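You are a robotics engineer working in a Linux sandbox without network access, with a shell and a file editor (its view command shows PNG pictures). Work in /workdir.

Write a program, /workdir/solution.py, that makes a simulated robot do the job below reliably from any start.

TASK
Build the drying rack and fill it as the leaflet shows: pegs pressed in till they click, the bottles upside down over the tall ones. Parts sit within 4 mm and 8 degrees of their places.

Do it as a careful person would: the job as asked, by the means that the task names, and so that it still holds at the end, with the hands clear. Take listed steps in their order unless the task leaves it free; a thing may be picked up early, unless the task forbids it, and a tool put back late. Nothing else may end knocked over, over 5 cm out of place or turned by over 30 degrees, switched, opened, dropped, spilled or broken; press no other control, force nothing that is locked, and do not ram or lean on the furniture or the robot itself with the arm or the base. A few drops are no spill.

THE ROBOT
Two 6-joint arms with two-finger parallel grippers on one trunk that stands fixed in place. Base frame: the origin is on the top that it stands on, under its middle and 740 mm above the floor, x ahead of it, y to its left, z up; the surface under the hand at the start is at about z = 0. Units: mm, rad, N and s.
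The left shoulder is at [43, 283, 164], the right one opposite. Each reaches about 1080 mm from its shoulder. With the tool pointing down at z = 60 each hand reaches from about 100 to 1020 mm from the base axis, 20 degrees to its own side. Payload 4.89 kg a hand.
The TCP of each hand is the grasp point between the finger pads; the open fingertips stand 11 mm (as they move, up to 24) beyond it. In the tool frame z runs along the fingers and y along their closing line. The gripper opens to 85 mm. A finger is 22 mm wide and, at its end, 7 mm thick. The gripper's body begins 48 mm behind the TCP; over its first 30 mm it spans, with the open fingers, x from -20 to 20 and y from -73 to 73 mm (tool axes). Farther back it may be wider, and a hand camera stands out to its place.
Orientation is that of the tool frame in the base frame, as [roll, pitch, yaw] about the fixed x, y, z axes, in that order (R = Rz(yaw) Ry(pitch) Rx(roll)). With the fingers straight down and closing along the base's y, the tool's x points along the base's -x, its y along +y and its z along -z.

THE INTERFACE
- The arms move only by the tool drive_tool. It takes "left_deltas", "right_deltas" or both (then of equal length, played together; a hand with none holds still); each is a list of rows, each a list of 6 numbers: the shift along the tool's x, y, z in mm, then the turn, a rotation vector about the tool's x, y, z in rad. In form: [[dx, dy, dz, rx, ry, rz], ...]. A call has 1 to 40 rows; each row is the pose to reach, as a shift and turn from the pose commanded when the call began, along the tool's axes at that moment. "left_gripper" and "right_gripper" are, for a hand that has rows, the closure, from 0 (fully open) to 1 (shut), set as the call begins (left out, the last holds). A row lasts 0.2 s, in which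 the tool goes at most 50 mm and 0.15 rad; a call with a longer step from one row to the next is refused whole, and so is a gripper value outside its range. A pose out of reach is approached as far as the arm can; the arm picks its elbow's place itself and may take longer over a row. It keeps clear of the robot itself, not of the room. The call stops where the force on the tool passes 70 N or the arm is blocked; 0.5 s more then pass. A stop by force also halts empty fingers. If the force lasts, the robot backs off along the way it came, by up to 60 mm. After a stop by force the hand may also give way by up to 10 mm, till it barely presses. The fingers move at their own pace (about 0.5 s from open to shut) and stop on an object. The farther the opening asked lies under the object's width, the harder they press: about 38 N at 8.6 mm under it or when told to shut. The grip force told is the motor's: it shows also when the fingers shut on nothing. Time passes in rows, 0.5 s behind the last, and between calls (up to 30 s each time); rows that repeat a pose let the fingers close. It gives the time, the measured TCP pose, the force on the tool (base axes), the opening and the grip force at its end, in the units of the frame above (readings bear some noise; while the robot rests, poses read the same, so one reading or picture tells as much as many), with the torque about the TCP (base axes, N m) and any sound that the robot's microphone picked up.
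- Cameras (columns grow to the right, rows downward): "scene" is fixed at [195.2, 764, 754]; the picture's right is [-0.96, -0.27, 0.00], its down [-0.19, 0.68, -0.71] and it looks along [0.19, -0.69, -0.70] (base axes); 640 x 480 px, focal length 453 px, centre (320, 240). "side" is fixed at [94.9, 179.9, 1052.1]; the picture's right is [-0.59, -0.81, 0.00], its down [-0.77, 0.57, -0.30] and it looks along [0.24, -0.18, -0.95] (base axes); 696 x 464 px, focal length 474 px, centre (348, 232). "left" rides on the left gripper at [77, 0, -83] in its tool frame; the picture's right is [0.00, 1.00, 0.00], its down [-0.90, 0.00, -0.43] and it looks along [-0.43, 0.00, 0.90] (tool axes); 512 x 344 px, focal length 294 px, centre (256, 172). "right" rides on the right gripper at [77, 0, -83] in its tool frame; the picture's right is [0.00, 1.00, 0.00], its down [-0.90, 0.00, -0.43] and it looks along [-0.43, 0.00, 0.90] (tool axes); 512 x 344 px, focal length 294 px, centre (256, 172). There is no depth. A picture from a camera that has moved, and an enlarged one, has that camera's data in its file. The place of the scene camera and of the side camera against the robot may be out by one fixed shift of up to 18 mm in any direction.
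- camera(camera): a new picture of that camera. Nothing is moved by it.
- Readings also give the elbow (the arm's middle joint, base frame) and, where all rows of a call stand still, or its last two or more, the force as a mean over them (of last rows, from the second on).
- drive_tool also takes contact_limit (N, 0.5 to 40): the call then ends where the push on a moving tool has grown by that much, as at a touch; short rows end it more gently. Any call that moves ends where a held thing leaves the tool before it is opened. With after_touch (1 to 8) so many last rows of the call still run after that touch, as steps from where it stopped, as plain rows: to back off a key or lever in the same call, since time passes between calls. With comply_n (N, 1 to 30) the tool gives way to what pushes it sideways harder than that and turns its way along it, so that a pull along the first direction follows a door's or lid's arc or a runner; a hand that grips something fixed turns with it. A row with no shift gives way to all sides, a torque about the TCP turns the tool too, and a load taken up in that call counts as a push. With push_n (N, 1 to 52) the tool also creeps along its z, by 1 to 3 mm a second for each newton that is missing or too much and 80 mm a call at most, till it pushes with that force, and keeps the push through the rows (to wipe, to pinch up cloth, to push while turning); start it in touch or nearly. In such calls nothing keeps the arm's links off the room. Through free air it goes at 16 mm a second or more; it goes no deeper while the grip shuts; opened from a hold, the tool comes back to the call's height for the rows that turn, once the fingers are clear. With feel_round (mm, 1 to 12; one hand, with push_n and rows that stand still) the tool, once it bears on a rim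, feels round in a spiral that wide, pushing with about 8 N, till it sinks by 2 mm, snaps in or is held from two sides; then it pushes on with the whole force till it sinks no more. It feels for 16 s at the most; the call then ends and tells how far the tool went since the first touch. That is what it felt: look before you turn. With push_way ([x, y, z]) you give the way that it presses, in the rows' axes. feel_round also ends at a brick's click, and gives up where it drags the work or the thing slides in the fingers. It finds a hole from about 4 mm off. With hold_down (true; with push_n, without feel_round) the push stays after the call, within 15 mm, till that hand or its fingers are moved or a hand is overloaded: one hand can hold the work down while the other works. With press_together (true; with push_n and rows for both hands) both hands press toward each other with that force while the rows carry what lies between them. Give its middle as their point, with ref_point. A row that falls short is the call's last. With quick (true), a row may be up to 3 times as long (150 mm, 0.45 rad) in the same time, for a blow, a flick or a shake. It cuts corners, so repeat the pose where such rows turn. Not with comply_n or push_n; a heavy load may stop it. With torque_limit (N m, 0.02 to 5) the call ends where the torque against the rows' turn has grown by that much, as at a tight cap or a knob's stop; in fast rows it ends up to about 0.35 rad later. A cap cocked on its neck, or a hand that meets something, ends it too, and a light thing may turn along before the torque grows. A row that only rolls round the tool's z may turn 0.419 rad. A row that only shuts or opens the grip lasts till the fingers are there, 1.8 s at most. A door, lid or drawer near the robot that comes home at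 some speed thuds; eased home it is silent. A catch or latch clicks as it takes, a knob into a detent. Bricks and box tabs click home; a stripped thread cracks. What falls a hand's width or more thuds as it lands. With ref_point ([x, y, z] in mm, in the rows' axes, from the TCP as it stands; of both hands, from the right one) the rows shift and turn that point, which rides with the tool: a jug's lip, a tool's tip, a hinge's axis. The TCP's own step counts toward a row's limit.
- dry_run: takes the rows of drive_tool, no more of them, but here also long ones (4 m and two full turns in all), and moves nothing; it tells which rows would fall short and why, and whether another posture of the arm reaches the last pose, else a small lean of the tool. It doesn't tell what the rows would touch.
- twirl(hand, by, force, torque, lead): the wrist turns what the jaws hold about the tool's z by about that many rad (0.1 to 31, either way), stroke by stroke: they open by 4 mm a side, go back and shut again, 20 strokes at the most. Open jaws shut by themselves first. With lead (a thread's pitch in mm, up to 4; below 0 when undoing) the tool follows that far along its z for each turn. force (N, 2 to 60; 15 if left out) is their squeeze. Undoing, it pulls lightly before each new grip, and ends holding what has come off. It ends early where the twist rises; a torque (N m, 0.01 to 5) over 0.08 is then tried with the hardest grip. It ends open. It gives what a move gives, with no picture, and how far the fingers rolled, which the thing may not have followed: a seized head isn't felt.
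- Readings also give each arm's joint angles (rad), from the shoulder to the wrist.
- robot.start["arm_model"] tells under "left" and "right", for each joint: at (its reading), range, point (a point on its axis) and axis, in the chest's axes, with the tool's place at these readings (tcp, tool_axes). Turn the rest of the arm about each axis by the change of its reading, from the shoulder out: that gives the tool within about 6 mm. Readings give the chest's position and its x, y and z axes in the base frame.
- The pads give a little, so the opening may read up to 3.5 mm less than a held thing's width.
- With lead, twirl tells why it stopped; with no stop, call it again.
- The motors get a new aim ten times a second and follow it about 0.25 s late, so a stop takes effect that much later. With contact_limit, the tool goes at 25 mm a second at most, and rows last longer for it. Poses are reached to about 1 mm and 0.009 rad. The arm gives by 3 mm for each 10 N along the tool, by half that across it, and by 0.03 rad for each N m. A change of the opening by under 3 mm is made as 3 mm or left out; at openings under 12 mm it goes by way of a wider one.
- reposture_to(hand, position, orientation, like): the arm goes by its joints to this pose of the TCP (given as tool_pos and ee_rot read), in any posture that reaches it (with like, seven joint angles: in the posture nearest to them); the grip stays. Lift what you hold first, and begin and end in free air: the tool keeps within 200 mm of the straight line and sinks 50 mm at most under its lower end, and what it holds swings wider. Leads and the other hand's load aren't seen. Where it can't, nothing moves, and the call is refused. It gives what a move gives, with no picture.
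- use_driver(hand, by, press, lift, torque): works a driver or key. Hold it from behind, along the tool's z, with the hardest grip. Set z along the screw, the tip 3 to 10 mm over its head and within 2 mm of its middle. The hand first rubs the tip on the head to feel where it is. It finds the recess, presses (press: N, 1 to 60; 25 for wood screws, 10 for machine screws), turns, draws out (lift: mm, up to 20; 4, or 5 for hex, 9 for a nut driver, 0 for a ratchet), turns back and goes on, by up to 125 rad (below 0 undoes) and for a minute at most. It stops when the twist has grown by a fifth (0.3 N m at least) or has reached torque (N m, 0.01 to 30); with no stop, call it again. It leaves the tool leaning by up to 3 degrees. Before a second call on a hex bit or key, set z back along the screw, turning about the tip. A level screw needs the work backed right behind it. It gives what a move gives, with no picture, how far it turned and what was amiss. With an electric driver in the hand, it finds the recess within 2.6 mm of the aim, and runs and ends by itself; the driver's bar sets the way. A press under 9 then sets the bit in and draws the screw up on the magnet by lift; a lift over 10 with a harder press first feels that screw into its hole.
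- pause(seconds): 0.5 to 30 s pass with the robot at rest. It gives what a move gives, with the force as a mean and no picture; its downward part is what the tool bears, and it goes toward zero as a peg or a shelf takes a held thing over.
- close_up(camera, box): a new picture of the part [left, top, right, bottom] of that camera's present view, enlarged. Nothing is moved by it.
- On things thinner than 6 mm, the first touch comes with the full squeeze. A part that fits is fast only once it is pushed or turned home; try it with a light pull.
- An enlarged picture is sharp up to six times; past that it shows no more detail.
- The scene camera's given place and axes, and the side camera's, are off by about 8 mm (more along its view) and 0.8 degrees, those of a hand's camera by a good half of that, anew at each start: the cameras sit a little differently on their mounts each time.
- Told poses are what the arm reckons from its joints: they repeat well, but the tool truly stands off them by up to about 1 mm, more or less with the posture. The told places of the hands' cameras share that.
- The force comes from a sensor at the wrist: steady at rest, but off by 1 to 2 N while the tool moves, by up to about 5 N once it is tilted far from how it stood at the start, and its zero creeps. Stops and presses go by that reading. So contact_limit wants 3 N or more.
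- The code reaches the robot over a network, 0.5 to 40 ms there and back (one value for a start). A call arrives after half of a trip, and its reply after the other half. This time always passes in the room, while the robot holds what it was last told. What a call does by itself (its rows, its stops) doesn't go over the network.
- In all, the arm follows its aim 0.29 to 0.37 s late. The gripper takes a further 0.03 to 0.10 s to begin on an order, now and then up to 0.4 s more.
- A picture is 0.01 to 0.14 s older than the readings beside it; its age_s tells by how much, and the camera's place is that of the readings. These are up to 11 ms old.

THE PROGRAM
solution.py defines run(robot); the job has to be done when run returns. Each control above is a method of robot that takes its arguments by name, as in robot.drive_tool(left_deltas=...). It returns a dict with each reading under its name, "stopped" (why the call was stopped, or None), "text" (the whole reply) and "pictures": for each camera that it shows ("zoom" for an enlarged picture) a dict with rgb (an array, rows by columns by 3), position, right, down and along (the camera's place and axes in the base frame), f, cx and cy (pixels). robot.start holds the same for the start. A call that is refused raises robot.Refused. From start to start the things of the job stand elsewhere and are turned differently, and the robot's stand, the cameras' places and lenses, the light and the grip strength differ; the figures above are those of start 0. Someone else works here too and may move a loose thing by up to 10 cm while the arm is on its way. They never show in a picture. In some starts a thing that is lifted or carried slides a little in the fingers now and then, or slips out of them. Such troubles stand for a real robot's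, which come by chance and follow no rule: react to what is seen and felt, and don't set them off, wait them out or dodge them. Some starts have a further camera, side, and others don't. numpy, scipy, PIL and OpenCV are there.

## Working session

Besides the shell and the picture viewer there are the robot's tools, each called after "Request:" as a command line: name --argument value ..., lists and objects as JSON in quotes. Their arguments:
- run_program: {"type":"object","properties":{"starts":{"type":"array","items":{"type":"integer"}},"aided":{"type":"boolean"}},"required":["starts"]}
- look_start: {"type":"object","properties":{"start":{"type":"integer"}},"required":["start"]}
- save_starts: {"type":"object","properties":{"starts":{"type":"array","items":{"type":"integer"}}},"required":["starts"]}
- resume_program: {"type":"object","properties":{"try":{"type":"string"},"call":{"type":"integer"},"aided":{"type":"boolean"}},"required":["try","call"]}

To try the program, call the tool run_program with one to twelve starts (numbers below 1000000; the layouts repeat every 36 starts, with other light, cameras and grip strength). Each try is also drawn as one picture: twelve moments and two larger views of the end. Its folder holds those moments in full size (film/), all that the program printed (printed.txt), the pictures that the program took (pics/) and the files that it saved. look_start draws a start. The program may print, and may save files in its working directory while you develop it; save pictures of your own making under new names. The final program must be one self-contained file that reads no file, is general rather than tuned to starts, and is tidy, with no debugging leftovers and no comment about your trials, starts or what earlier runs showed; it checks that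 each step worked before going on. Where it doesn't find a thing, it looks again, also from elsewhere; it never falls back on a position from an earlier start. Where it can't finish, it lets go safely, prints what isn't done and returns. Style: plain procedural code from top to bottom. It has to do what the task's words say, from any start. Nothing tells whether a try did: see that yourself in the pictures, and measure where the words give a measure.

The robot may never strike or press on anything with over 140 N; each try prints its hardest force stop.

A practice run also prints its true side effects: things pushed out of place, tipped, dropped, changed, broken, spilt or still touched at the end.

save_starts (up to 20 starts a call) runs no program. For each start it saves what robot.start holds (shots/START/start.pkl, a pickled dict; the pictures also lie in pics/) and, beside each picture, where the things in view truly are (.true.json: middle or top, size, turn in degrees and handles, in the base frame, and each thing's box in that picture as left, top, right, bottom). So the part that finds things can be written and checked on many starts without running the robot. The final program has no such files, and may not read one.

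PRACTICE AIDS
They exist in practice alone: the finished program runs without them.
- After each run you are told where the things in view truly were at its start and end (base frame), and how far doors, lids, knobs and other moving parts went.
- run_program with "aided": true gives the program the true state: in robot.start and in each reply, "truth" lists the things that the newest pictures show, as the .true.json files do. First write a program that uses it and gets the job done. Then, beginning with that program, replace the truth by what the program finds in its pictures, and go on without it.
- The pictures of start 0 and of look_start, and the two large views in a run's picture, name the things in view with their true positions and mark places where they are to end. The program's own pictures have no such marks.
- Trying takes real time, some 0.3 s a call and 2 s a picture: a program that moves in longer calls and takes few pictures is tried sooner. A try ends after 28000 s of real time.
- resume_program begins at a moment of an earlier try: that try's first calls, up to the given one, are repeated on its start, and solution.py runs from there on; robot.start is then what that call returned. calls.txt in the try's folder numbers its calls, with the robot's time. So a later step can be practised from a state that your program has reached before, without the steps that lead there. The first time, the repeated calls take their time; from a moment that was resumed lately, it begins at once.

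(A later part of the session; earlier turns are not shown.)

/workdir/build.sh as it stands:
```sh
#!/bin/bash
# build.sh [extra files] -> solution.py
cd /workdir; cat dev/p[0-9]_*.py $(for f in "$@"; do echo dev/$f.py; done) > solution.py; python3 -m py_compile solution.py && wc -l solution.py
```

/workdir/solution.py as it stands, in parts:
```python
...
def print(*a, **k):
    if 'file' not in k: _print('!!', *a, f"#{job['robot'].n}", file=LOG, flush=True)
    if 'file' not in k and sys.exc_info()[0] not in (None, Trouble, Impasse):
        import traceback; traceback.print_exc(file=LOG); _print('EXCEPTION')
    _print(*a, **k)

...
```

```bash
cd /workdir; cat dev/p2_motion.py; cat dev/dbg.py | head -120
```

```text
# ---------------------------------------------------------------- moving

def drive(hand, poses, opening=None, **options):
    """Play poses as rows; tells why the call stopped, or None."""
    poses = np.r_[[tool(hand)], poses]
    joints = inverse(hand, poses)
    told = np.linalg.inv(stray(hand, np.where(np.isnan(joints), posture(hand), joints))) @ poses
    options[hand + "_deltas"] = np.hstack(steps(told[0], told[1:])).round(6).tolist()
    if opening is not None:
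        options[hand + "_gripper"] = float(np.clip(1 - opening / FULL_GAP, 0, 1))
    job["now"] = job["robot"].drive_tool(**options)
    job["clicked"] |= "snap" in job["now"]["text"] or "click" in job["now"]["text"]
    return job["now"]["stopped"]


def play(hand, poses, opening=None):
    """Follow poses through free air; tells whether the tool has arrived."""
    poses = list(poses) + [poses[-1]] * 2
    while poses:
        poses[:1] = straight(tool(hand), poses[0], 48)
        too_far = np.linalg.norm(steps(tool(hand), np.array(poses[:40]))[1], axis=1) > 2.9
        count = np.argmax(too_far) if too_far.any() else len(too_far)
        rows, poses = poses[:count], poses[count:]
        stopped = drive(hand, rows, opening)
        if stopped:
            raise Trouble(f"the {hand} arm was stopped: {stopped}")
        shift, rotation = steps(tool(hand), rows[-1])
        if np.linalg.norm(shift) > 8 or np.linalg.norm(rotation) > 0.06:
            return False
    return True


def move(hand, poses, opening=None):
    """Go straight from one pose to the next."""
    poses = [tool(hand)] + list(poses)
    if not play(hand, np.concatenate([straight(a, b) for a, b in zip(poses, poses[1:])]), opening):
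        raise Trouble(f"the {hand} arm fell short of its goal")


def align(hand, pose):
    """Move to a pose, and take out what error is left."""
    for _ in range(4):
        shift, rotation = steps(tool(hand), pose)
        if np.linalg.norm(shift) > 0.5 or np.linalg.norm(rotation) > 0.005:
            move(hand, [pose])


def follow(hand, goal, opening=None, patience=400):
    """Move an arm to a posture along a free way, at the pace that the rows allow; tells whether it got there."""
    way = find_way(hand, goal, max(gap(hand), opening or 0), patience)
    if way is None:
        return False
    exact = inverse(hand, tool(hand))
    way[0] = exact if effort(way[0], exact) < 0.1 else way[0]
    fine = np.concatenate([np.linspace(a, b, int(effort(a, b) * 60) + 2) for a, b in zip(way, way[1:])])
    poses = forward(hand, fine)[0]
    shifts, rotations = steps(poses[:-1], poses[1:])
    pace = np.maximum(np.linalg.norm(shifts, axis=1) / 47, np.linalg.norm(rotations, axis=1) / 0.14)
    rows = np.r_[0, np.cumsum(np.maximum(pace, np.abs(np.diff(fine, axis=0)).max(1) / 0.2))]
    marks = np.linspace(0, rows[-1], int(rows[-1]) + 2)[1:]
    return play(hand, forward(hand, np.column_stack([np.interp(marks, rows, q) for q in fine.T]))[0], opening)


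def parkings(hand):
    """The parked postures of an arm that its shoulder can swing to, past the things that stand beside it."""
    for parked in PARKED:
        sweep = np.linspace(np.r_[posture(hand)[0], parked[1:]], parked, 30)
        room = distances(forward(hand, sweep)[1][:, 1, 1], room_solids()) - LIMB_RADII[1]
        if room.min() >= min(SHOULDER_BERTH, room[0]):
            yield parked


def try_travel(hand, goal, opening=None, parked=None):
    """Bring an arm to a posture, and tell whether it got there.

    The other arm is first brought to its own, and parked if there is no ready way round it.
    """
    other = OTHER[hand]
    parked = posture(other) if parked is None else parked
    retreats = list(parkings(other)) if job["load"][other] is None else []
    is_out = retreats and min(effort(parked, retreats)) > 0.1
    for parked, patience in [(parked, 25 if is_out else 400)] + [(retreat, 400) for retreat in retreats]:
        if is_spared(hand, goal, parked, opening or gap(hand), -3):
            ready = (effort(posture(other), parked) < 0.1
                     or is_spared(other, parked, posture(hand), gap(other), -3) and follow(other, parked)
                     or follow(hand, PARKED[0]) and follow(other, parked))
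            if ready and follow(hand, goal, opening, patience):
                return True
    return False


def travel(hand, goal, opening=None, parked=None):
    if not try_travel(hand, goal, opening, parked):
        raise Trouble(f"there is no free way for the {hand} arm")


def is_spared(hand, joints, parked, opening, least=0):
    """Whether these postures of an arm keep clear of the other arm in its posture."""
    return leeway(hand, joints, opening, [], other_arm(hand, parked), job["load"][hand])[:, 2:4].min() >= least


def aside(hand, joints, opening):
    """A posture of the other arm that leaves room for these postures: its present one or a parked one; or None."""
    postures = itertools.chain([posture(OTHER[hand])], parkings(OTHER[hand]))
    return next((parked for parked in postures if is_spared(hand, joints, parked, opening)), None)


def set_gap(hand, opening):
    drive(hand, [tool(hand)] * 2, opening)


def creep(hand, poses, limit=5.0):
    """Move slowly through poses, up to a touch; tells whether there was none."""
    poses = [tool(hand)] + list(poses)
    rows = np.concatenate([straight(a, b, 4.5) for a, b in zip(poses, poses[1:])])
    return not any(drive(hand, rows[first:first + 40], contact_limit=limit) for first in range(0, len(rows), 40))


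# ======== debug
import pickle, time, os
np.set_printoptions(suppress=True, precision=2, linewidth=200)
VIEWS = []
_make_view = make_view
def make_view(hand, shot, rgb):
    v = _make_view(hand, shot, rgb); v['id'] = len(VIEWS)
    VIEWS.append(dict(hand=hand, rgb=cv2.imencode('.jpg', rgb[..., ::-1], [1, 97])[1], mount=v['mount'], f=v['f'], centre=v['centre'], now={k: x for k, x in job['now'].items() if k not in ('pictures', 'text', 'truth')},
        offsets=dict(job['offsets']), correction=dict(job['correction']), balance=dict(job['balance']), things=[{k: x for k, x in t.items() if k != 'views'} for t in job['things']], load={h: l and dict(l) for h, l in job['load'].items()}, truth=job.get('truth'), call=job['robot'].n))
    return v
class Spy:
    def __init__(s, r, n=0): s.r = r; s.n = n; s.start = r.start; s.Refused = r.Refused; s.loud = False
    def __getattr__(s, name):
        def call(**k):
            out = getattr(s.r, name)(**k); s.n += 1
            if 'truth' in out: job['truth'] = out['truth']
            if name == 'drive_tool' and (s.loud or out['stopped'] or 'push_n' in k or len([l for l in out['text'].split('\n') if not l.startswith(('left_', 'right_', 'chest', 'time', 'left joints allow', 'right joints allow', 'head pan', 'hardest press', 'stops so far'))])):
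                h = 'left' if 'left_deltas' in k else 'right'
                extra = [l for l in out['text'].split('\n') if not l.startswith(('left_', 'right_', 'chest', 'time', 'left joints allow', 'right joints allow', 'head pan', 'hardest press', 'stops so far'))]
                log(f"   #{s.n} {h} { {a: round(b, 2) for a, b in k.items() if 'deltas' not in a and 'way' not in a} } pos {np.array(out[h+'_tool_pos'])} F {np.array(out[h+'_contact_force'])} gap {out[h+'_finger_gap']} grip {out[h+'_grip_force']} | {' / '.join(extra).replace('the force on the tool changed by as much as was asked; the commanded pose now lies on the row\'s line, as far along as the tool got', 'touch')[:300]}")
            return out
        return call
def dump():
    pickle.dump(VIEWS, open('views.pkl', 'wb'))
def checkpoint(name):
    st = {k: v for k, v in job.items() if k not in ('robot', 'now')}
    st['things'] = [dict(t, views=[]) if 'views' in t else t for t in st['things']]
    pickle.dump((job['robot'].n, st), open(f'cp_{name}.pkl', 'wb')); log('checkpoint', name, 'call', job['robot'].n, 'time', job['now']['time'])
def init(robot):
    job.clear()
    job.update(offsets=dict.fromkeys(HANDS, 0), robot=Spy(robot), now=robot.start, lost=None, fallen=set(), troubled=False, tried=[], balks=0, clicked=False, things=[], fixtures=[], calibrated=set(), random=np.random.default_rng(0), load=dict.fromkeys(HANDS),
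               correction=dict.fromkeys(HANDS, np.eye(4)), balance=dict.fromkeys(HANDS, np.ones(3)), focal={h: robot.start['pictures'][h]['f'] if h in robot.start.get('pictures',{}) else 293.9 for h in HANDS})
def restore(robot, path):
    n, st = pickle.load(open(path, 'rb')); job.clear(); job.update(offsets=dict.fromkeys(HANDS, 0), fallen=set(), tried=[], balks=0, clicked=False, troubled=False); job.update(st, robot=Spy(robot, n), now=robot.start, lost=None)
def pp(T): return f"{T[:3,3]} z{T[:3,2].round(3)} yaw {np.degrees(np.arctan2(T[1,0],T[0,0])):.2f}"
def corr(h): return np.hstack(steps(np.eye(4), job['correction'][h])) * [1, 1, 1, 57, 57, 57]
def restore_view(robot, path, i):
    v = pickle.load(open(path, 'rb'))[i]; init(robot); job['robot'].n = v['call']
    job.update(correction=v['correction'], balance=v['balance'], load=v['load'], things=v['things'], calibrated=set(HANDS)); set_fixtures(known('tray')[0]['pose'])

LOG = open('log.txt', 'w')
def log(*a): print(*a, file=LOG, flush=True)
def diff(a, b): return f"d{place_of(b) - place_of(a)} {angle(a['pose'][:3,2], b['pose'][:3,2]):.1f}deg"
def wrap(name, before=None, after=None):
    f = globals()[name]
    def g(*a, **k):
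        if before: before(*a, **k)
        r = f(*a, **k)
        if after: after(r, *a, **k)
        return r
    globals()[name] = g
import sys
def _fit_after(r, thing, views, *a, **k):
    who = sys._getframe(2).f_code.co_name
    if who in ('take', 'check_grip', 'find_in_hand', 'is_seated', 'refit_deck', 'measure_tray', 'press_on_top'):
        log(f"   fit {who} {thing['kind']} v{[v.get('id') for v in views]} {place_of(r)} {diff(thing, r)} m{r['match']:.2f} s{r['in sight']:.2f}", corr(views[0]['hand']) if who == 'calibrate' else '')
wrap('fit', after=_fit_after)
wrap('plan', after=lambda w, t, *a: log(f"  plan {t['kind']} {place_of(t)} z{t['pose'][:3,2]} m{t.get('match', 0):.2f}:", w and f"{w['hand']} {w['use']} lean {angle(w['pose'][:3,2], -Z):.0f} pitch {angle(w['grip'][:3,2], -Z):.0f} grip {w['grip'][:3,3]} open {w['opening']}"))
wrap('close_on', after=lambda r, h, pose, kind, grip: log(f"   close {h} {r} err {steps(pose, tool(h))[0]} gap {gap(h)} grip {job['now'][h + '_grip_force']} F {job['now'][h + '_contact_force']}"))
for _n in ('take', 'put', 'hand_over', 'lay_aside', 'press_on_top', 'calibrate', 'survey', 'inspect', 'clear_hands'):
    wrap(_n, before=lambda *a, _n=_n, **k: log(f"{_n} {[x for x in a if isinstance(x, (str, tuple))]} #{job['robot'].n} t{job['now']['time']:.0f}"))
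wrap('let_go', before=lambda h, o: log(f"   let go at {place_of(held(h))} tilt {angle(held(h)['pose'][:3,2], Z):.1f} lean {angle(tool(h)[:3,2], -Z):.0f} F {job['now'][h + '_contact_force']}"))
wrap('scan', after=lambda r, v: log(f"  scan v{v.get('id')} {v['hand']}", {k: len(loose(k)) for k in COLOUR if loose(k)}))
_print = print
def print(*a, **k):
    if 'file' not in k: _print('!!', *a, f"#{job['robot'].n}", file=LOG, flush=True)
    if 'file' not in k and sys.exc_info()[0] not in (None, Trouble, Impasse):
        import traceback; traceback.print_exc(file=LOG); _print('EXCEPTION')
    _print(*a, **k)

class Abort(Exception): pass
TROUBLES = [0, 14]
def _count(ok, *a):
    TROUBLES[0] += not ok
    if TROUBLES[0] > TROUBLES[1]: raise Abort('too many troubles')
wrap('attempt', after=_count)
wrap('put', after=lambda r, *a: checkpoint(16 - len(undone())) if not os.path.exists(f'cp_{16 - len(undone())}.pkl') else None)
wrap('survey', after=lambda r, least, kinds: checkpoint('surveyed') if least > 1 else None)
wrap('is_seated', after=lambda r, kind, seat, v: log('   seated', kind, seat, r))
wrap('right_way_round', after=lambda r, t, v: log('   upended', t['kind']) if r['pose'][:3, 2] @ t['pose'][:3, 2] < 0 else None)
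wrap('reconcile', after=lambda r, views, decks, t: log('   reconcile', [v['id'] for v in views], np.array([d['match'] for d in decks]), r[0][:3, 3], 'offsets', np.degrees(r[1]), f'misfit {r[2]:.2f}', corr(views[0]['hand'])))
def _way(way, hand, goal, opening, patience):
    if way is None: log(f'   no way {hand} patience {patience}')
    elif len(way) > 2:
        P = forward(hand, np.array(way))[0][:, :3, 3]
        log(f"   detour {hand} n{len(way)} effort {sum(effort(a, b) for a, b in zip(way, way[1:])):.1f}/{effort(way[0], way[-1]):.1f} top {P[:, 2].max():.0f} back {P[:, 0].min():.0f} patience {patience} load {job['load'][hand] and job['load'][hand]['kind']}")
wrap('find_way', after=_way)
```

```bash
cd /workdir; ./build.sh; wc -l solution.py; awk 'length>120' solution.py | wc -l; python3 - <<'E'
import ast,re,collections
src=open('solution.py').read(); t=ast.parse(src)
names=[]
for n in t.body:
    if isinstance(n,(ast.FunctionDef,ast.ClassDef)): names.append(n.name)
    elif isinstance(n,ast.Assign):
        for x in ast.walk(n):
            if isinstance(x,ast.Name) and isinstance(x.ctx,ast.Store) and x.id.isupper(): names.append(x.id)
    elif isinstance(n,(ast.Import,ast.ImportFrom)):
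        names+= [(a.asname or a.name) for a in n.names]
used=collections.Counter(x.id for x in ast.walk(t) if isinstance(x,ast.Name) and isinstance(x.ctx,ast.Load))
print('unused', [n for n in names if not used[n]])
print('dups',[n for n,c in collections.Counter(names).items() if c>1])
for f in ast.walk(t):
    if isinstance(f,ast.FunctionDef):
        st={x.id for x in ast.walk(f) if isinstance(x,ast.Name) and isinstance(x.ctx,ast.Store)}|{a.arg for a in f.args.args}
        ld={x.id for x in ast.walk(f) if isinstance(x,ast.Name) and isinstance(x.ctx,ast.Load)}
        if st-ld-{'_'}: print(f.name, st-ld-{'_'})
E
grep -n -i "open(\|pickle\|debug\|trial\|start [0-9]\|TODO" solution.py; sed -n 1,140p solution.py
```

```text
2258 solution.py
2258 solution.py
0
unused ['run']
dups []
"""Build the drying rack as the leaflet shows and fill it.

The hand cameras are calibrated on the sockets of the deck. Every part is then found by its colour and
outline, gripped, passed to the other hand if it has to be turned over, put in, and looked at again.
Lengths are in mm; poses are 4 x 4 matrices in the base frame.
"""
import collections
import functools
import itertools

import cv2
import numpy as np
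from scipy.optimize import least_squares
from scipy.spatial.transform import Rotation

X, Y, Z = np.eye(3)
HANDS = ("left", "right")
OTHER = {"left": "right", "right": "left"}

# Parts as (height, radius) outlines about the axis that points up in the finished rack.
OUTLINES = {
    "green peg": [(0, 2.7), (1, 3.6), (8, 3.6), (8, 6.1), (80, 6.1), (86, 3.5)],
    "yellow peg": [(0, 2.7), (1, 3.6), (8, 3.6), (8, 6.5), (42, 6.4), (48, 3.6)],
    "holder": [(0, 16.25), (61.5, 16.25)],
    "collar": [(0, 19.7), (18, 19.7), (18, 16.2), (0, 16.2), (0, 19.7)],
    "seal": [(0, 19.7), (6, 19.7), (6, 14.3), (0, 14.3), (0, 19.7)],
    "bottle": [(0, 16.0), (14, 16.0), (18, 19.6), (24, 22.0), (109, 22.0), (112, 19.5)],
    "brush": [(0, 8.0), (76, 8.0), (86, 4.5), (86, 10.7), (124, 10.9), (128, 2.0)],
}
LENGTH = {kind: max(h for h, _ in outline) for kind, outline in OUTLINES.items()}
RADIUS = {kind: max(r for _, r in outline) for kind, outline in OUTLINES.items()}
RINGS = ("collar", "seal")
SLIM = ("green peg", "yellow peg", "brush")
BRISTLES = 85.0
MOUTHS = {"bottle": [(-1, 12.5)], "holder": [(1, 13.2)], "collar": [(1, 16.2), (1, 19.7), (-1, 16.2), (-1, 19.7)]}
SOCKET = [(0, 7.75), (7.8, 7.75)]

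# For each kind of part: the width that the fingers meet, how far under it they are sent, the heights between
# which they may bear, how much of that they must cover, and how far the part is lowered straight into place.
WIDTH = {"deck": 8.4, "green peg": 12.2, "yellow peg": 13.0, "holder": 32.5, "collar": 39.4, "seal": 39.4,
         "bottle": 44.0, "brush": 21.5}
SQUEEZE = {"deck": 9, "green peg": 13, "yellow peg": 13, "holder": 7, "collar": 7, "seal": 14, "bottle": 7,
           "brush": 7}
SHANK = {"green peg": (9, 80), "yellow peg": (8, 42), "holder": (0, 61), "collar": (0, 18), "bottle": (24, 109),
         "brush": (86, 124)}
LEAST_BITE = {"green peg": 8, "yellow peg": 6, "holder": 12, "collar": 8, "bottle": 12, "brush": 15}
LEAD_IN = {"deck": 30, "green peg": 25, "yellow peg": 25, "holder": 25, "collar": 62, "seal": 54, "bottle": 100,
           "brush": 75}

# The least grip force, in N, that tells of a squashed seal.
SEAL_SPRING = 0.7

# How high above its place a part may come to a touch, and the parts that fit too closely to go in by sight alone.
SEATED = {"deck": 2.0, "holder": 2.2, "collar": 6.0, "seal": 7.0, "bottle": 10.0, "brush": 20.0}
TIGHT = ("deck", "green peg", "yellow peg", "holder")

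# How high above its place a peg stands once its stud has entered the hole, and where it rests before the click.
STUD_ENTERED, DETENT = 5.8, 3.7

# By how many degrees the tool may be off the top of a part that it puts in.
MOST_PITCH = {kind: 30 if "peg" in kind else 55 for kind in WIDTH}

# The slopes of its axis, in degrees, at which a part may be put down on the board, the steadiest first.
STEADY = {"deck": (90,), **dict.fromkeys(RINGS, (90, -90, 60, -60, 40, -40, 20, -20)),
          **dict.fromkeys(SLIM, (0, 20, -20, 40, -40, 60, -60)),
          **dict.fromkeys(("holder", "bottle"), (90, -90, 0, 20, -20, 40, -40, 60, -60))}

# The deck, from the middle of its upper face, with x toward the green row.
DECK_HALF = (71.5, 111.5)
DECK_THICKNESS = 5.6
DECK_LEVEL = 23.6
SOCKET_HEIGHT = 7.8
YELLOW_SOCKETS = [(-42, 81), (-42, 27), (-42, -27), (-42, -81)]
GREEN_SOCKETS = [(40, 84), (40, 26), (40, -32)]
SOCKET_TOPS = np.array([(x, y, SOCKET_HEIGHT) for x, y in YELLOW_SOCKETS + GREEN_SOCKETS])
DECK_MARKS = np.r_[SOCKET_TOPS, [(x * DECK_HALF[0], y * DECK_HALF[1], 0) for x in (1, -1) for y in (1, -1)]]
HOLDER_SEAT = (40, -85)
TAB = ((-6, 2.4), (-22, 22), (0, 30.4))
SEATS = {"deck": [(0, 0)], "green peg": GREEN_SOCKETS, "yellow peg": YELLOW_SOCKETS, "holder": [HOLDER_SEAT],
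         "collar": YELLOW_SOCKETS[:2], "seal": YELLOW_SOCKETS[2:], "bottle": GREEN_SOCKETS, "brush": [HOLDER_SEAT]}
STEPS = [(kind, seat) for kind, seats in SEATS.items() for seat in seats]

# The tray, and the board that it is fixed on, from the middle of the tray at table level.
TRAY_HALF = (75.6, 115.5)
TRAY_RIM = 26.0
BOARD = ((-126, 186), (-402, 402), (0, 6))
STANDS = ([(-95, 195 + 55 * i, 10.7, 16) for i in range(4)] + [(-90, -170 - 55 * i, 10.7, 16) for i in range(3)]
          + [(62, -335, 13.5, 22)])
STAND_BORE = 4.2
RAILS = [((-27, 17), (y - 12, y + 12), (6, 14)) for y in (-180, -255)]
CHOCKS = ([(x, (-42, 42), (6, 16)) for x in ((-83, -73), (73, 83))]
          + [((-42, 42), y, (6, 16)) for y in ((-123, -113), (113, 123))])
FURNITURE = [((410, 900), (-2000, 2000), (-100, 2000)), ((363, 900), (345, 2000), (305, 2000)),
             ((85, 900), (-2000, -620), (490, 2000)), ((85, 900), (-2000, 2000), (880, 2000))]
UNEXPLORED = [((480, 900), (-400, 450), (0, 290)), ((680, 900), (-2000, 2000), (0, 2000)),
              ((350, 900), (-2000, -490), (490, 2000)), ((630, 900), (225, 2000), (305, 2000))]
SEARCH_SPOTS = [(330, 130), (300, 440), (130, 260), (330, -180), (380, -480), (130, -260), (520, -330), (500, 420),
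                (130, 0), (200, -650), (200, 650)]
LEAFLET_MIDDLE, LEAFLET_FACING = (282, 0, 138), (-268, 0, 145)
MEETING_SPACE = ((270, -200, 230), (470, 200, 420))
ABOVE_THINGS = 135.0
BLOCKS = {"deck": (DECK_HALF, -2.5, 0), "tray": (TRAY_HALF, 6, TRAY_RIM), "leaflet": ((152, 210), -2, 0),
          "board": ((154, 400), 0, 6)}

# A colour lies within bounds on redness, yellowness and lightness: each row, ending in a constant, is above 0.
COLOURS = {
    "yellow": [(-18, 7, 0, -1.5), (0, 7, 0, -3.0), (15, 0, 0, 0.6)],
    "green": [(-12, 0, 0, -0.5), (3, 7, 0, -0.7)],
    "teal": [(-15, 0, 0, -1.7), (-3, -7, 0, 0.7)],
    "orange": [(15, -4.8, 0, -0.9), (-3, 9, 0, -3.3)],
    "pink": [(10, -4, 0, -0.9), (3, -9, 0, 3.3)],
    "blue": [(-8, -10, 0, 0.5), (25, -5, 0, 1.2), (0, 0, 5, -1.8)],
    "shaded blue": [(0, -15, -4.5, 6.9), (25, -5, 0, 1.2), (0, 0, 8, -2.4)],
    "black": [(0, -4.5, -9, 5.0), (15, 0, 0, 1.0)],
    "white": [(0, -12, 0, 1.6), (0, 0, 4, -3.0), (20, 0, 0, 1.0)],
}
COLOUR = {"green peg": "green", "yellow peg": "yellow", "holder": "teal", "collar": "black", "seal": "orange",
          "bottle": "blue", "brush": "pink", "deck": "white", "tray": "teal", "leaflet": "white", "board": None}
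WOOD = np.array([1.3, 1.0, 0.66])
GLARE = 240
PICTURE = np.array([512.0, 344.0])
ROUND = np.array([(np.cos(a), np.sin(a), 0) for a in np.arange(24) * np.pi / 12])

# Families of directions that the axis of a loose part may have.
AT_REST = [[Z], ROUND[:12]]
LEANING = [np.cos(slope) * ROUND + np.sin(slope) * Z for slope in np.radians((22, 42, 62))]

# The right arm; the left one is its mirror image.
SHOULDER = np.array([60.0, -420.0, 164.0])
UPPER_ARM, FOREARM, SIDE_STEP, WRIST, TOOL = 425.0, 392.0, 134.0, 100.0, 242.0
JOINT_LOW = np.array([-2.9, -1.6, 0.45, -1.08, 0.3, -2.98])
JOINT_HIGH = np.array([2.9, 1.9, 2.8, 4.7, 2.8, 2.98])
JOINT_DOUBT = 0.0018
JOINT_LEVERS = np.array([750.0, 750.0, 550.0, 330.0, 280.0, 110.0])
LIMB_RADII = np.array([60.0, 61.0, 52.0, 59.0, 42.0, 42.0, 42.0, 41.0])
LIMB_BERTHS = np.array([2.0, 2.0, 15.0, 22.0, 22.0, 22.0, 22.0, 22.0])
SHOULDER_BERTH = 18.0
FULL_GAP = 85.0
FAR = 130.0
PARKED = [np.array([pan, -0.35, 1.85, 1.5, 1.57, 0.0]) for pan in (-0.35, -1.3, -2.5)]
```

```bash
cd /workdir; grep -n -B14 -A10 "in the way to\|was missed" runs/051_start113023/log.txt | cut -c1-220 | head -90; du -sh runs/* | sort -h | tail -8
```

```text
165-checkpoint 4 call 354 time 447.4
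166-take ['yellow peg', (-42, 27)] #354 t447
167-  plan yellow peg [296.45 326.42  12.5 ] z[ 0.76 -0.66 -0.  ] m0.81: left lay aside lean 12 pitch 78 grip [ 0.    0.   21.19] open 21.0
168-  plan yellow peg [253.31 369.91  12.5 ] z[0.98 0.2  0.  ] m0.72: right hand over lean 12 pitch 102 grip [ 5.87  0.   22.44] open 21.0
169-  scan v58 right {'yellow peg': 3, 'collar': 2, 'seal': 2, 'bottle': 3, 'brush': 1}
170-   upended yellow peg
171-  plan yellow peg [296.79 327.05  12.5 ] z[ 0.76 -0.65 -0.  ] m0.82: left lay aside lean 12 pitch 78 grip [ 0.    0.   21.19] open 21.0
172-  plan yellow peg [254.33 370.31  12.5 ] z[-0.98 -0.2  -0.  ] m0.85: left hand over lean 12 pitch 102 grip [ 5.87  0.   22.44] open 21.0
173-  scan v59 left {'yellow peg': 3, 'collar': 2, 'seal': 2, 'bottle': 3, 'brush': 1}
174-  plan yellow peg [296.74 327.09  12.5 ] z[ 0.76 -0.65 -0.  ] m0.92: left lay aside lean 12 pitch 78 grip [ 0.    0.   21.19] open 21.0
175-  plan yellow peg [254.25 370.54  12.5 ] z[-0.98 -0.19 -0.  ] m0.89: left hand over lean 12 pitch 102 grip [ 5.87  0.   22.44] open 21.0
176-   detour right n3 effort 5.5/4.8 top 349 back 218 patience 400 load None
177-   detour left n3 effort 3.7/3.0 top 399 back 283 patience 400 load None
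178-  scan v60 left {'yellow peg': 3, 'collar': 3, 'seal': 2, 'bottle': 3, 'brush': 1}
179:!! Trouble: something is in the way to the yellow peg. #371
180-take ['yellow peg', (-42, 27)] #371 t470
181-  plan yellow peg [296.55 327.11  12.5 ] z[ 0.76 -0.65 -0.  ] m0.90: left lay aside lean 12 pitch 78 grip [ 0.    0.   21.19] open 21.0
182-  plan yellow peg [254.11 370.69  12.5 ] z[-0.98 -0.18 -0.  ] m0.86: None
183-  plan yellow peg [291.1  371.8   12.49] z[-0.01  1.   -0.  ] m0.89: left put lean 61 pitch 30 grip [ 3.    0.   33.39] open 17.5
184-   detour left n3 effort 2.9/0.5 top 259 back 249 patience 400 load None
185-  scan v61 left {'yellow peg': 3, 'collar': 3, 'seal': 2, 'bottle': 3, 'brush': 1}
186-  plan yellow peg [296.41 327.13  12.5 ] z[ 0.76 -0.65 -0.  ] m0.89: left lay aside lean 12 pitch 78 grip [ 0.    0.   21.19] open 21.0
187-  plan yellow peg [254.11 370.7   12.5 ] z[-0.98 -0.18 -0.  ] m0.86: None
188-  plan yellow peg [290.93 371.83  12.5 ] z[-0.01  1.    0.  ] m0.94: left put lean 61 pitch 30 grip [ 3.    0.   33.39] open 17.5
189-   detour left n3 effort 3.1/2.8 top 288 back 289 patience 400 load None
--
241-   let go at [277.18 -44.66  44.85] tilt 0.3 lean 0 F [1.3, -1.8, 3.2]
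242-checkpoint 6 call 468 time 634.3
243-take ['yellow peg', (-42, -81)] #468 t634
244-  plan yellow peg [254.35 370.37  12.5 ] z[-0.98 -0.2  -0.  ] m0.85: left hand over lean 12 pitch 102 grip [ 5.87  0.   22.44] open 21.0
245-   detour left n3 effort 2.4/1.5 top 293 back 227 patience 25 load None
246-  scan v75 left {'yellow peg': 1, 'collar': 2, 'seal': 2, 'bottle': 3, 'brush': 1}
247-  plan yellow peg [254.14 370.53  12.5 ] z[-0.98 -0.19  0.  ] m0.91: left hand over lean 12 pitch 102 grip [ 5.87  0.   22.44] open 21.0
248-   detour left n3 effort 3.1/2.7 top 200 back 247 patience 25 load None
249-  scan v76 left {'yellow peg': 1, 'collar': 2, 'seal': 2, 'bottle': 3, 'brush': 1}
250-   fit take yellow peg v[77] [254.27 370.79  12.46] d[-0.06 -0.03  0.68] 0.5deg m0.95 s1.00 
251-   fit take yellow peg v[75, 77] [254.29 370.74  11.94] d[-0.05 -0.08  0.16] 0.0deg m0.95 s1.00 
252-   fit take yellow peg v[78] [254.25 370.61  12.38] d[-0.03 -0.13  0.44] 0.4deg m0.95 s1.00 
253-   fit take yellow peg v[75, 77, 78] [254.29 370.67  12.11] d[ 0.   -0.06  0.17] 0.0deg m0.95 s1.00 
254-   close left False err [-0.21  0.06 -0.14] gap 0.0 grip 26.7 F [0.3, -0.4, 0.1]
255:!! Trouble: the yellow peg was missed by the fingers. #489
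256-survey [] #489 t664
257-  scan v79 left {'yellow peg': 1, 'collar': 2, 'seal': 2, 'bottle': 3, 'brush': 1}
258-take ['yellow peg', (-42, -81)] #494 t666
259-  plan yellow peg [308.9  295.26  12.5 ] z[-0.86  0.51  0.  ] m0.90: left hand over lean 0 pitch 90 grip [ 6.    0.   19.19] open 21.0
260-  scan v80 left {'yellow peg': 1, 'collar': 2, 'seal': 2, 'bottle': 3, 'brush': 1}
261-  plan yellow peg [308.81 295.33  12.5 ] z[-0.86  0.51 -0.  ] m0.92: left hand over lean 0 pitch 90 grip [ 6.    0.   19.19] open 21.0
262-   detour left n3 effort 2.3/1.7 top 197 back 314 patience 25 load None
263-  scan v81 left {'yellow peg': 1, 'collar': 2, 'seal': 2, 'bottle': 3, 'brush': 1}
264-   fit take yellow peg v[82] [308.73 295.4   12.77] d[-0.05 -0.    0.24] 0.3deg m0.95 s1.00 
265-   fit take yellow peg v[79, 80, 82] [308.81 295.34  12.51] d[ 0.03 -0.07 -0.03] 0.0deg m0.92 s1.00 
790M	runs/039_start101
790M	runs/042_start81
790M	runs/051_start113023
799M	runs/040_start33
799M	runs/042_start84
803M	runs/037_start45
811M	runs/039_start102
814M	runs/043_start108014
```

```bash
cd /workdir; for d in runs/0[0-3]*_* runs/04[0-3]_*; do rm -rf $d/pics; rm -f $d/cp_*.pkl; done; df -h . | tail -1; ./build.sh dbg e7; python3 -c "print([s%36 for s in (180029,252066,324103,396140,468177,540215)])"
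```

```text
/dev/vda        252G   19G   63G  23% /
2357 solution.py
[29, 30, 31, 32, 33, 35]
```

Request:
run_program --starts '[180029,252066,324103,396140,468177,540215]'

```text
start 180029: the program ran to its end; ended at 1485 s after 1101 calls; force stops 0; side effects: none; picture: runs/052_start180029/film.png
truly, at the start (base frame, mm): white peg deck middle [410.0, 250.0, 24.0], turned -90.0 degrees; small blue bottle middle [450.0, -24.0, 62.0], turned 3.0 degrees; small blue bottle middle [429.0, -251.0, 62.0], turned 5.0 degrees; small blue bottle middle [501.0, -304.0, 62.0], turned -156.0 degrees; black collar middle [285.0, 336.0, 15.0], turned 134.0 degrees; orange seal middle [315.0, -200.0, 17.0], turned -90.0 degrees; black collar middle [283.0, 151.0, 15.0], turned -47.0 degrees; orange seal middle [315.0, -275.0, 17.0], turned -90.0 degrees; teal brush holder middle [260.0, -377.0, 37.0], turned 80.0 degrees; pink neck brush middle [382.0, -355.0, 70.0], turned -90.0 degrees; tall green peg middle [230.0, -190.0, 51.0], turned -90.0 degrees; tall green peg middle [230.0, -245.0, 51.0], turned -90.0 degrees; tall green peg middle [230.0, -300.0, 51.0], turned -90.0 degrees; short yellow peg middle [157.0, 269.0, 6.0], turned 18.0 degrees; short yellow peg middle [240.0, 352.0, 12.0], turned 107.0 degrees; short yellow peg middle [129.0, 299.0, 6.0], turned -131.0 degrees
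truly, at the end (base frame, mm): white peg deck middle [319.0, -22.0, 36.0], turned -90.0 degrees; small blue bottle middle [359.0, 62.0, 79.0], turned 160.0 degrees; small blue bottle middle [358.0, 5.0, 79.0], turned 149.0 degrees; small blue bottle middle [358.0, -54.0, 79.0], turned -54.0 degrees; black collar middle [276.0, 5.0, 32.0], turned 118.0 degrees; orange seal middle [278.0, -50.0, 26.0], turned -119.0 degrees; black collar middle [276.0, 59.0, 32.0], turned -47.0 degrees; orange seal middle [277.0, -102.0, 26.0], turned -44.0 degrees; teal brush holder middle [359.0, -107.0, 54.0], turned 81.0 degrees; pink neck brush middle [359.0, -107.0, 91.0], turned -30.0 degrees; tall green peg middle [358.0, 63.0, 67.0], turned -75.0 degrees; tall green peg middle [359.0, 5.0, 67.0], turned -63.0 degrees; tall green peg middle [359.0, -54.0, 67.0], turned -57.0 degrees; short yellow peg middle [277.0, 60.0, 49.0], turned -146.0 degrees; short yellow peg middle [277.0, -103.0, 48.0], turned 98.0 degrees; short yellow peg middle [277.0, -49.0, 48.0], turned 42.0 degrees
Trouble: the left arm was stopped: stopped in row 7 (left hand): the held thing left the tool; the commanded pose is now the measured one.
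Trouble: the green peg has slipped out of the left hand.
Trouble: the yellow peg lies otherwise than it seemed.
The rack is built and filled.

start 252066: the program ran to its end; ended at 1398 s after 1043 calls; force stops 0; side effects: none; picture: runs/052_start252066/film.png
truly, at the start (base frame, mm): white peg deck middle [410.0, 250.0, 24.0], turned -90.0 degrees; small blue bottle middle [439.0, 43.0, 62.0], turned -140.0 degrees; small blue bottle middle [470.0, -394.0, 62.0], turned -60.0 degrees; small blue bottle middle [327.0, -496.0, 21.0], turned 175.0 degrees; black collar middle [267.0, 369.0, 15.0], turned 64.0 degrees; orange seal middle [315.0, -200.0, 17.0], turned -90.0 degrees; black collar middle [269.0, 181.0, 15.0], turned -169.0 degrees; orange seal middle [315.0, -275.0, 17.0], turned -90.0 degrees; teal brush holder middle [315.0, -355.0, 37.0], turned -90.0 degrees; pink neck brush middle [382.0, -355.0, 70.0], turned -90.0 degrees; tall green peg middle [230.0, -190.0, 51.0], turned -90.0 degrees; tall green peg middle [230.0, -245.0, 51.0], turned -90.0 degrees; tall green peg middle [230.0, -300.0, 51.0], turned -90.0 degrees; short yellow peg middle [255.0, 251.0, 12.0], turned -99.0 degrees; short yellow peg middle [208.0, 343.0, 12.0], turned -8.0 degrees; short yellow peg middle [167.0, 286.0, 6.0], turned -114.0 degrees
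truly, at the end (base frame, mm): white peg deck middle [319.0, -22.0, 36.0], turned -90.0 degrees; small blue bottle middle [360.0, 62.0, 79.0], turned -101.0 degrees; small blue bottle middle [359.0, 3.0, 79.0], turned -151.0 degrees; small blue bottle middle [359.0, -55.0, 79.0], turned 105.0 degrees; black collar middle [277.0, 5.0, 32.0], turned 48.0 degrees; orange seal middle [276.0, -49.0, 26.0], turned -50.0 degrees; black collar middle [277.0, 59.0, 32.0], turned 174.0 degrees; orange seal middle [278.0, -103.0, 26.0], turned -45.0 degrees; teal brush holder middle [360.0, -107.0, 54.0], turned -30.0 degrees; pink neck brush middle [359.0, -106.0, 91.0], turned -176.0 degrees; tall green peg middle [359.0, 62.0, 67.0], turned -76.0 degrees; tall green peg middle [359.0, 4.0, 67.0], turned -61.0 degrees; tall green peg middle [359.0, -54.0, 67.0], turned -61.0 degrees; short yellow peg middle [277.0, 5.0, 48.0], turned -3.0 degrees; short yellow peg middle [277.0, -102.0, 49.0], turned 19.0 degrees; short yellow peg middle [277.0, -49.0, 48.0], turned -86.0 degrees
Trouble: the green peg lies otherwise than it seemed.
Trouble: the yellow peg was missed by the fingers.
Trouble: the right arm was stopped: stopped in row 1 (right hand): the held thing left the tool; the commanded pose is now the measured one.
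Trouble: the yellow peg has slipped out of the right hand.
Trouble: the right arm was stopped: stopped in row 9 (right hand): the held thing left the tool; the commanded pose is now the measured one.
Trouble: the brush has slipped out of the right hand.
Trouble: the brush lies otherwise than it seemed.
The rack is built and filled.

start 324103: the program ran to its end; ended at 1306 s after 958 calls; force stops 0; side effects: none; picture: runs/052_start324103/film.png
truly, at the start (base frame, mm): white peg deck middle [410.0, 250.0, 24.0], turned -90.0 degrees; small blue bottle middle [477.0, -117.0, 62.0], turned -81.0 degrees; small blue bottle middle [576.0, -294.0, 21.0], turned 83.0 degrees; small blue bottle middle [552.0, -489.0, 21.0], turned 51.0 degrees; black collar middle [287.0, 310.0, 15.0], turned -90.0 degrees; orange seal middle [315.0, -200.0, 17.0], turned -90.0 degrees; black collar middle [278.0, 154.0, 15.0], turned -3.0 degrees; orange seal middle [315.0, -275.0, 17.0], turned -90.0 degrees; teal brush holder middle [232.0, -402.0, 37.0], turned -103.0 degrees; pink neck brush middle [382.0, -355.0, 70.0], turned -90.0 degrees; tall green peg middle [230.0, -190.0, 51.0], turned -90.0 degrees; tall green peg middle [230.0, -245.0, 51.0], turned -90.0 degrees; tall green peg middle [230.0, -300.0, 51.0], turned -90.0 degrees; short yellow peg middle [163.0, 303.0, 6.0], turned 48.0 degrees; short yellow peg middle [263.0, 349.0, 12.0], turned -97.0 degrees; short yellow peg middle [165.0, 250.0, 6.0], turned 20.0 degrees
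truly, at the end (base frame, mm): white peg deck middle [321.0, -20.0, 36.0], turned -90.0 degrees; small blue bottle middle [362.0, 64.0, 79.0], turned 171.0 degrees; small blue bottle middle [362.0, 5.0, 79.0], turned 160.0 degrees; small blue bottle middle [361.0, -53.0, 79.0], turned 24.0 degrees; black collar middle [279.0, 7.0, 32.0], turned -104.0 degrees; orange seal middle [279.0, -47.0, 26.0], turned -45.0 degrees; black collar middle [279.0, 60.0, 32.0], turned -17.0 degrees; orange seal middle [280.0, -102.0, 26.0], turned -45.0 degrees; teal brush holder middle [361.0, -105.0, 54.0], turned -72.0 degrees; pink neck brush middle [361.0, -106.0, 91.0], turned -30.0 degrees; tall green peg middle [361.0, 64.0, 67.0], turned -75.0 degrees; tall green peg middle [361.0, 6.0, 67.0], turned -60.0 degrees; tall green peg middle [361.0, -52.0, 67.0], turned -75.0 degrees; short yellow peg middle [279.0, 7.0, 48.0], turned -51.0 degrees; short yellow peg middle [280.0, -47.0, 49.0], turned -25.0 degrees; short yellow peg middle [279.0, 61.0, 48.0], turned -16.0 degrees
The rack is built and filled.

start 396140: the program ran to its end; ended at 1213 s after 908 calls; force stops 0; side effects: none; picture: runs/052_start396140/film.png
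truly, at the start (base frame, mm): white peg deck middle [410.0, 300.0, 24.0], turned -90.0 degrees; small blue bottle middle [417.0, -160.0, 62.0], turned -153.0 degrees; small blue bottle middle [460.0, -225.0, 62.0], turned -90.0 degrees; small blue bottle middle [572.0, -327.0, 21.0], turned -98.0 degrees; black collar middle [169.0, 338.0, 9.0], turned -14.0 degrees; orange seal middle [315.0, -150.0, 17.0], turned -90.0 degrees; black collar middle [185.0, 102.0, 13.0], turned 19.0 degrees; orange seal middle [315.0, -225.0, 17.0], turned -90.0 degrees; teal brush holder middle [150.0, -230.0, 31.0], turned -25.0 degrees; pink neck brush middle [382.0, -305.0, 70.0], turned -90.0 degrees; tall green peg middle [230.0, -140.0, 51.0], turned -90.0 degrees; tall green peg middle [230.0, -195.0, 51.0], turned -90.0 degrees; tall green peg middle [230.0, -250.0, 51.0], turned -90.0 degrees; short yellow peg middle [297.0, 421.0, 12.0], turned 136.0 degrees; short yellow peg middle [206.0, 292.0, 12.0], turned 111.0 degrees; short yellow peg middle [248.0, 308.0, 12.0], turned 45.0 degrees
truly, at the end (base frame, mm): white peg deck middle [322.0, 32.0, 36.0], turned -90.0 degrees; small blue bottle middle [363.0, 115.0, 79.0], turned -102.0 degrees; small blue bottle middle [362.0, 58.0, 79.0], turned -74.0 degrees; small blue bottle middle [362.0, 0.0, 79.0], turned -90.0 degrees; black collar middle [281.0, 59.0, 32.0], turned -51.0 degrees; orange seal middle [280.0, 5.0, 26.0], turned -45.0 degrees; black collar middle [280.0, 113.0, 32.0], turned 16.0 degrees; orange seal middle [279.0, -49.0, 26.0], turned -45.0 degrees; teal brush holder middle [361.0, -53.0, 54.0], turned 4.0 degrees; pink neck brush middle [361.0, -54.0, 91.0], turned -46.0 degrees; tall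 green peg middle [363.0, 115.0, 67.0], turned -75.0 degrees; tall green peg middle [362.0, 57.0, 67.0], turned -76.0 degrees; tall green peg middle [362.0, -1.0, 67.0], turned -60.0 degrees; short yellow peg middle [280.0, -49.0, 48.0], turned 56.0 degrees; short yellow peg middle [280.0, 59.0, 48.0], turned -146.0 degrees; short yellow peg middle [280.0, 5.0, 48.0], turned 4.0 degrees
Trouble: the collar is no longer where it was.
The rack is built and filled.

start 468177: the program ran to its end; ended at 1362 s after 1014 calls; force stops 0; side effects: none; picture: runs/052_start468177/film.png
truly, at the start (base frame, mm): white peg deck middle [410.0, 350.0, 24.0], turned -90.0 degrees; small blue bottle middle [450.0, 31.0, 62.0], turned -178.0 degrees; small blue bottle middle [448.0, -156.0, 62.0], turned -29.0 degrees; small blue bottle middle [351.0, -390.0, 21.0], turned -10.0 degrees; black collar middle [285.0, 449.0, 15.0], turned 87.0 degrees; orange seal middle [315.0, -100.0, 17.0], turned -90.0 degrees; black collar middle [190.0, 207.0, 14.0], turned 144.0 degrees; orange seal middle [315.0, -175.0, 17.0], turned -90.0 degrees; teal brush holder middle [309.0, -300.0, 37.0], turned 141.0 degrees; pink neck brush middle [382.0, -255.0, 70.0], turned -90.0 degrees; tall green peg middle [230.0, -90.0, 51.0], turned -90.0 degrees; tall green peg middle [230.0, -145.0, 51.0], turned -90.0 degrees; tall green peg middle [230.0, -200.0, 51.0], turned -90.0 degrees; short yellow peg middle [169.0, 463.0, 6.0], turned 135.0 degrees; short yellow peg middle [186.0, 346.0, 6.0], turned -92.0 degrees; short yellow peg middle [183.0, 384.0, 10.0], turned 138.0 degrees
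truly, at the end (base frame, mm): white peg deck middle [320.0, 80.0, 36.0], turned -90.0 degrees; small blue bottle middle [359.0, 163.0, 79.0], turned -82.0 degrees; small blue bottle middle [360.0, 105.0, 79.0], turned -170.0 degrees; small blue bottle middle [360.0, 48.0, 79.0], turned 63.0 degrees; black collar middle [277.0, 108.0, 32.0], turned 13.0 degrees; orange seal middle [278.0, 53.0, 26.0], turned -60.0 degrees; black collar middle [278.0, 162.0, 32.0], turned 116.0 degrees; orange seal middle [278.0, -1.0, 26.0], turned -45.0 degrees; teal brush holder middle [360.0, -5.0, 54.0], turned -174.0 degrees; pink neck brush middle [359.0, -5.0, 91.0], turned -45.0 degrees; tall green peg middle [360.0, 164.0, 67.0], turned -75.0 degrees; tall green peg middle [360.0, 106.0, 67.0], turned -75.0 degrees; tall green peg middle [359.0, 48.0, 67.0], turned -75.0 degrees; short yellow peg middle [277.0, -1.0, 48.0], turned -56.0 degrees; short yellow peg middle [278.0, 53.0, 48.0], turned 55.0 degrees; short yellow peg middle [278.0, 107.0, 48.0], turned -116.0 degrees
Trouble: the bottle was missed by the fingers.
The rack is built and filled.

start 540215: the program ran to its end; ended at 1183 s after 900 calls; force stops 0; side effects: none; picture: runs/052_start540215/film.png
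truly, at the start (base frame, mm): white peg deck middle [410.0, 250.0, 24.0], turned -90.0 degrees; small blue bottle middle [468.0, 25.0, 62.0], turned 46.0 degrees; small blue bottle middle [375.0, -248.0, 62.0], turned 163.0 degrees; small blue bottle middle [497.0, -414.0, 62.0], turned 30.0 degrees; black collar middle [273.0, 272.0, 15.0], turned 1.0 degrees; orange seal middle [315.0, -200.0, 17.0], turned -90.0 degrees; black collar middle [272.0, 153.0, 15.0], turned -144.0 degrees; orange seal middle [315.0, -275.0, 17.0], turned -90.0 degrees; teal brush holder middle [282.0, -371.0, 37.0], turned 104.0 degrees; pink neck brush middle [382.0, -355.0, 70.0], turned -90.0 degrees; tall green peg middle [230.0, -190.0, 51.0], turned -90.0 degrees; tall green peg middle [230.0, -245.0, 51.0], turned -90.0 degrees; tall green peg middle [230.0, -300.0, 51.0], turned -90.0 degrees; short yellow peg middle [259.0, 321.0, 12.0], turned -80.0 degrees; short yellow peg middle [213.0, 299.0, 12.0], turned 148.0 degrees; short yellow peg middle [255.0, 358.0, 12.0], turned 54.0 degrees
truly, at the end (base frame, mm): white peg deck middle [323.0, -19.0, 36.0], turned -90.0 degrees; small blue bottle middle [364.0, 65.0, 79.0], turned 138.0 degrees; small blue bottle middle [363.0, 8.0, 79.0], turned -13.0 degrees; small blue bottle middle [363.0, -51.0, 79.0], turned 150.0 degrees; black collar middle [281.0, 8.0, 32.0], turned 1.0 degrees; orange seal middle [281.0, -46.0, 26.0], turned -45.0 degrees; black collar middle [281.0, 62.0, 32.0], turned -157.0 degrees; orange seal middle [281.0, -99.0, 26.0], turned -62.0 degrees; teal brush holder middle [363.0, -104.0, 54.0], turned 104.0 degrees; pink neck brush middle [363.0, -103.0, 91.0], turned -30.0 degrees; tall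 green peg middle [363.0, 65.0, 67.0], turned -75.0 degrees; tall green peg middle [363.0, 7.0, 67.0], turned -60.0 degrees; tall green peg middle [363.0, -51.0, 67.0], turned -61.0 degrees; short yellow peg middle [281.0, -46.0, 48.0], turned -122.0 degrees; short yellow peg middle [281.0, 8.0, 48.0], turned -79.0 degrees; short yellow peg middle [281.0, -100.0, 48.0], turned 19.0 degrees
The rack is built and filled.
```

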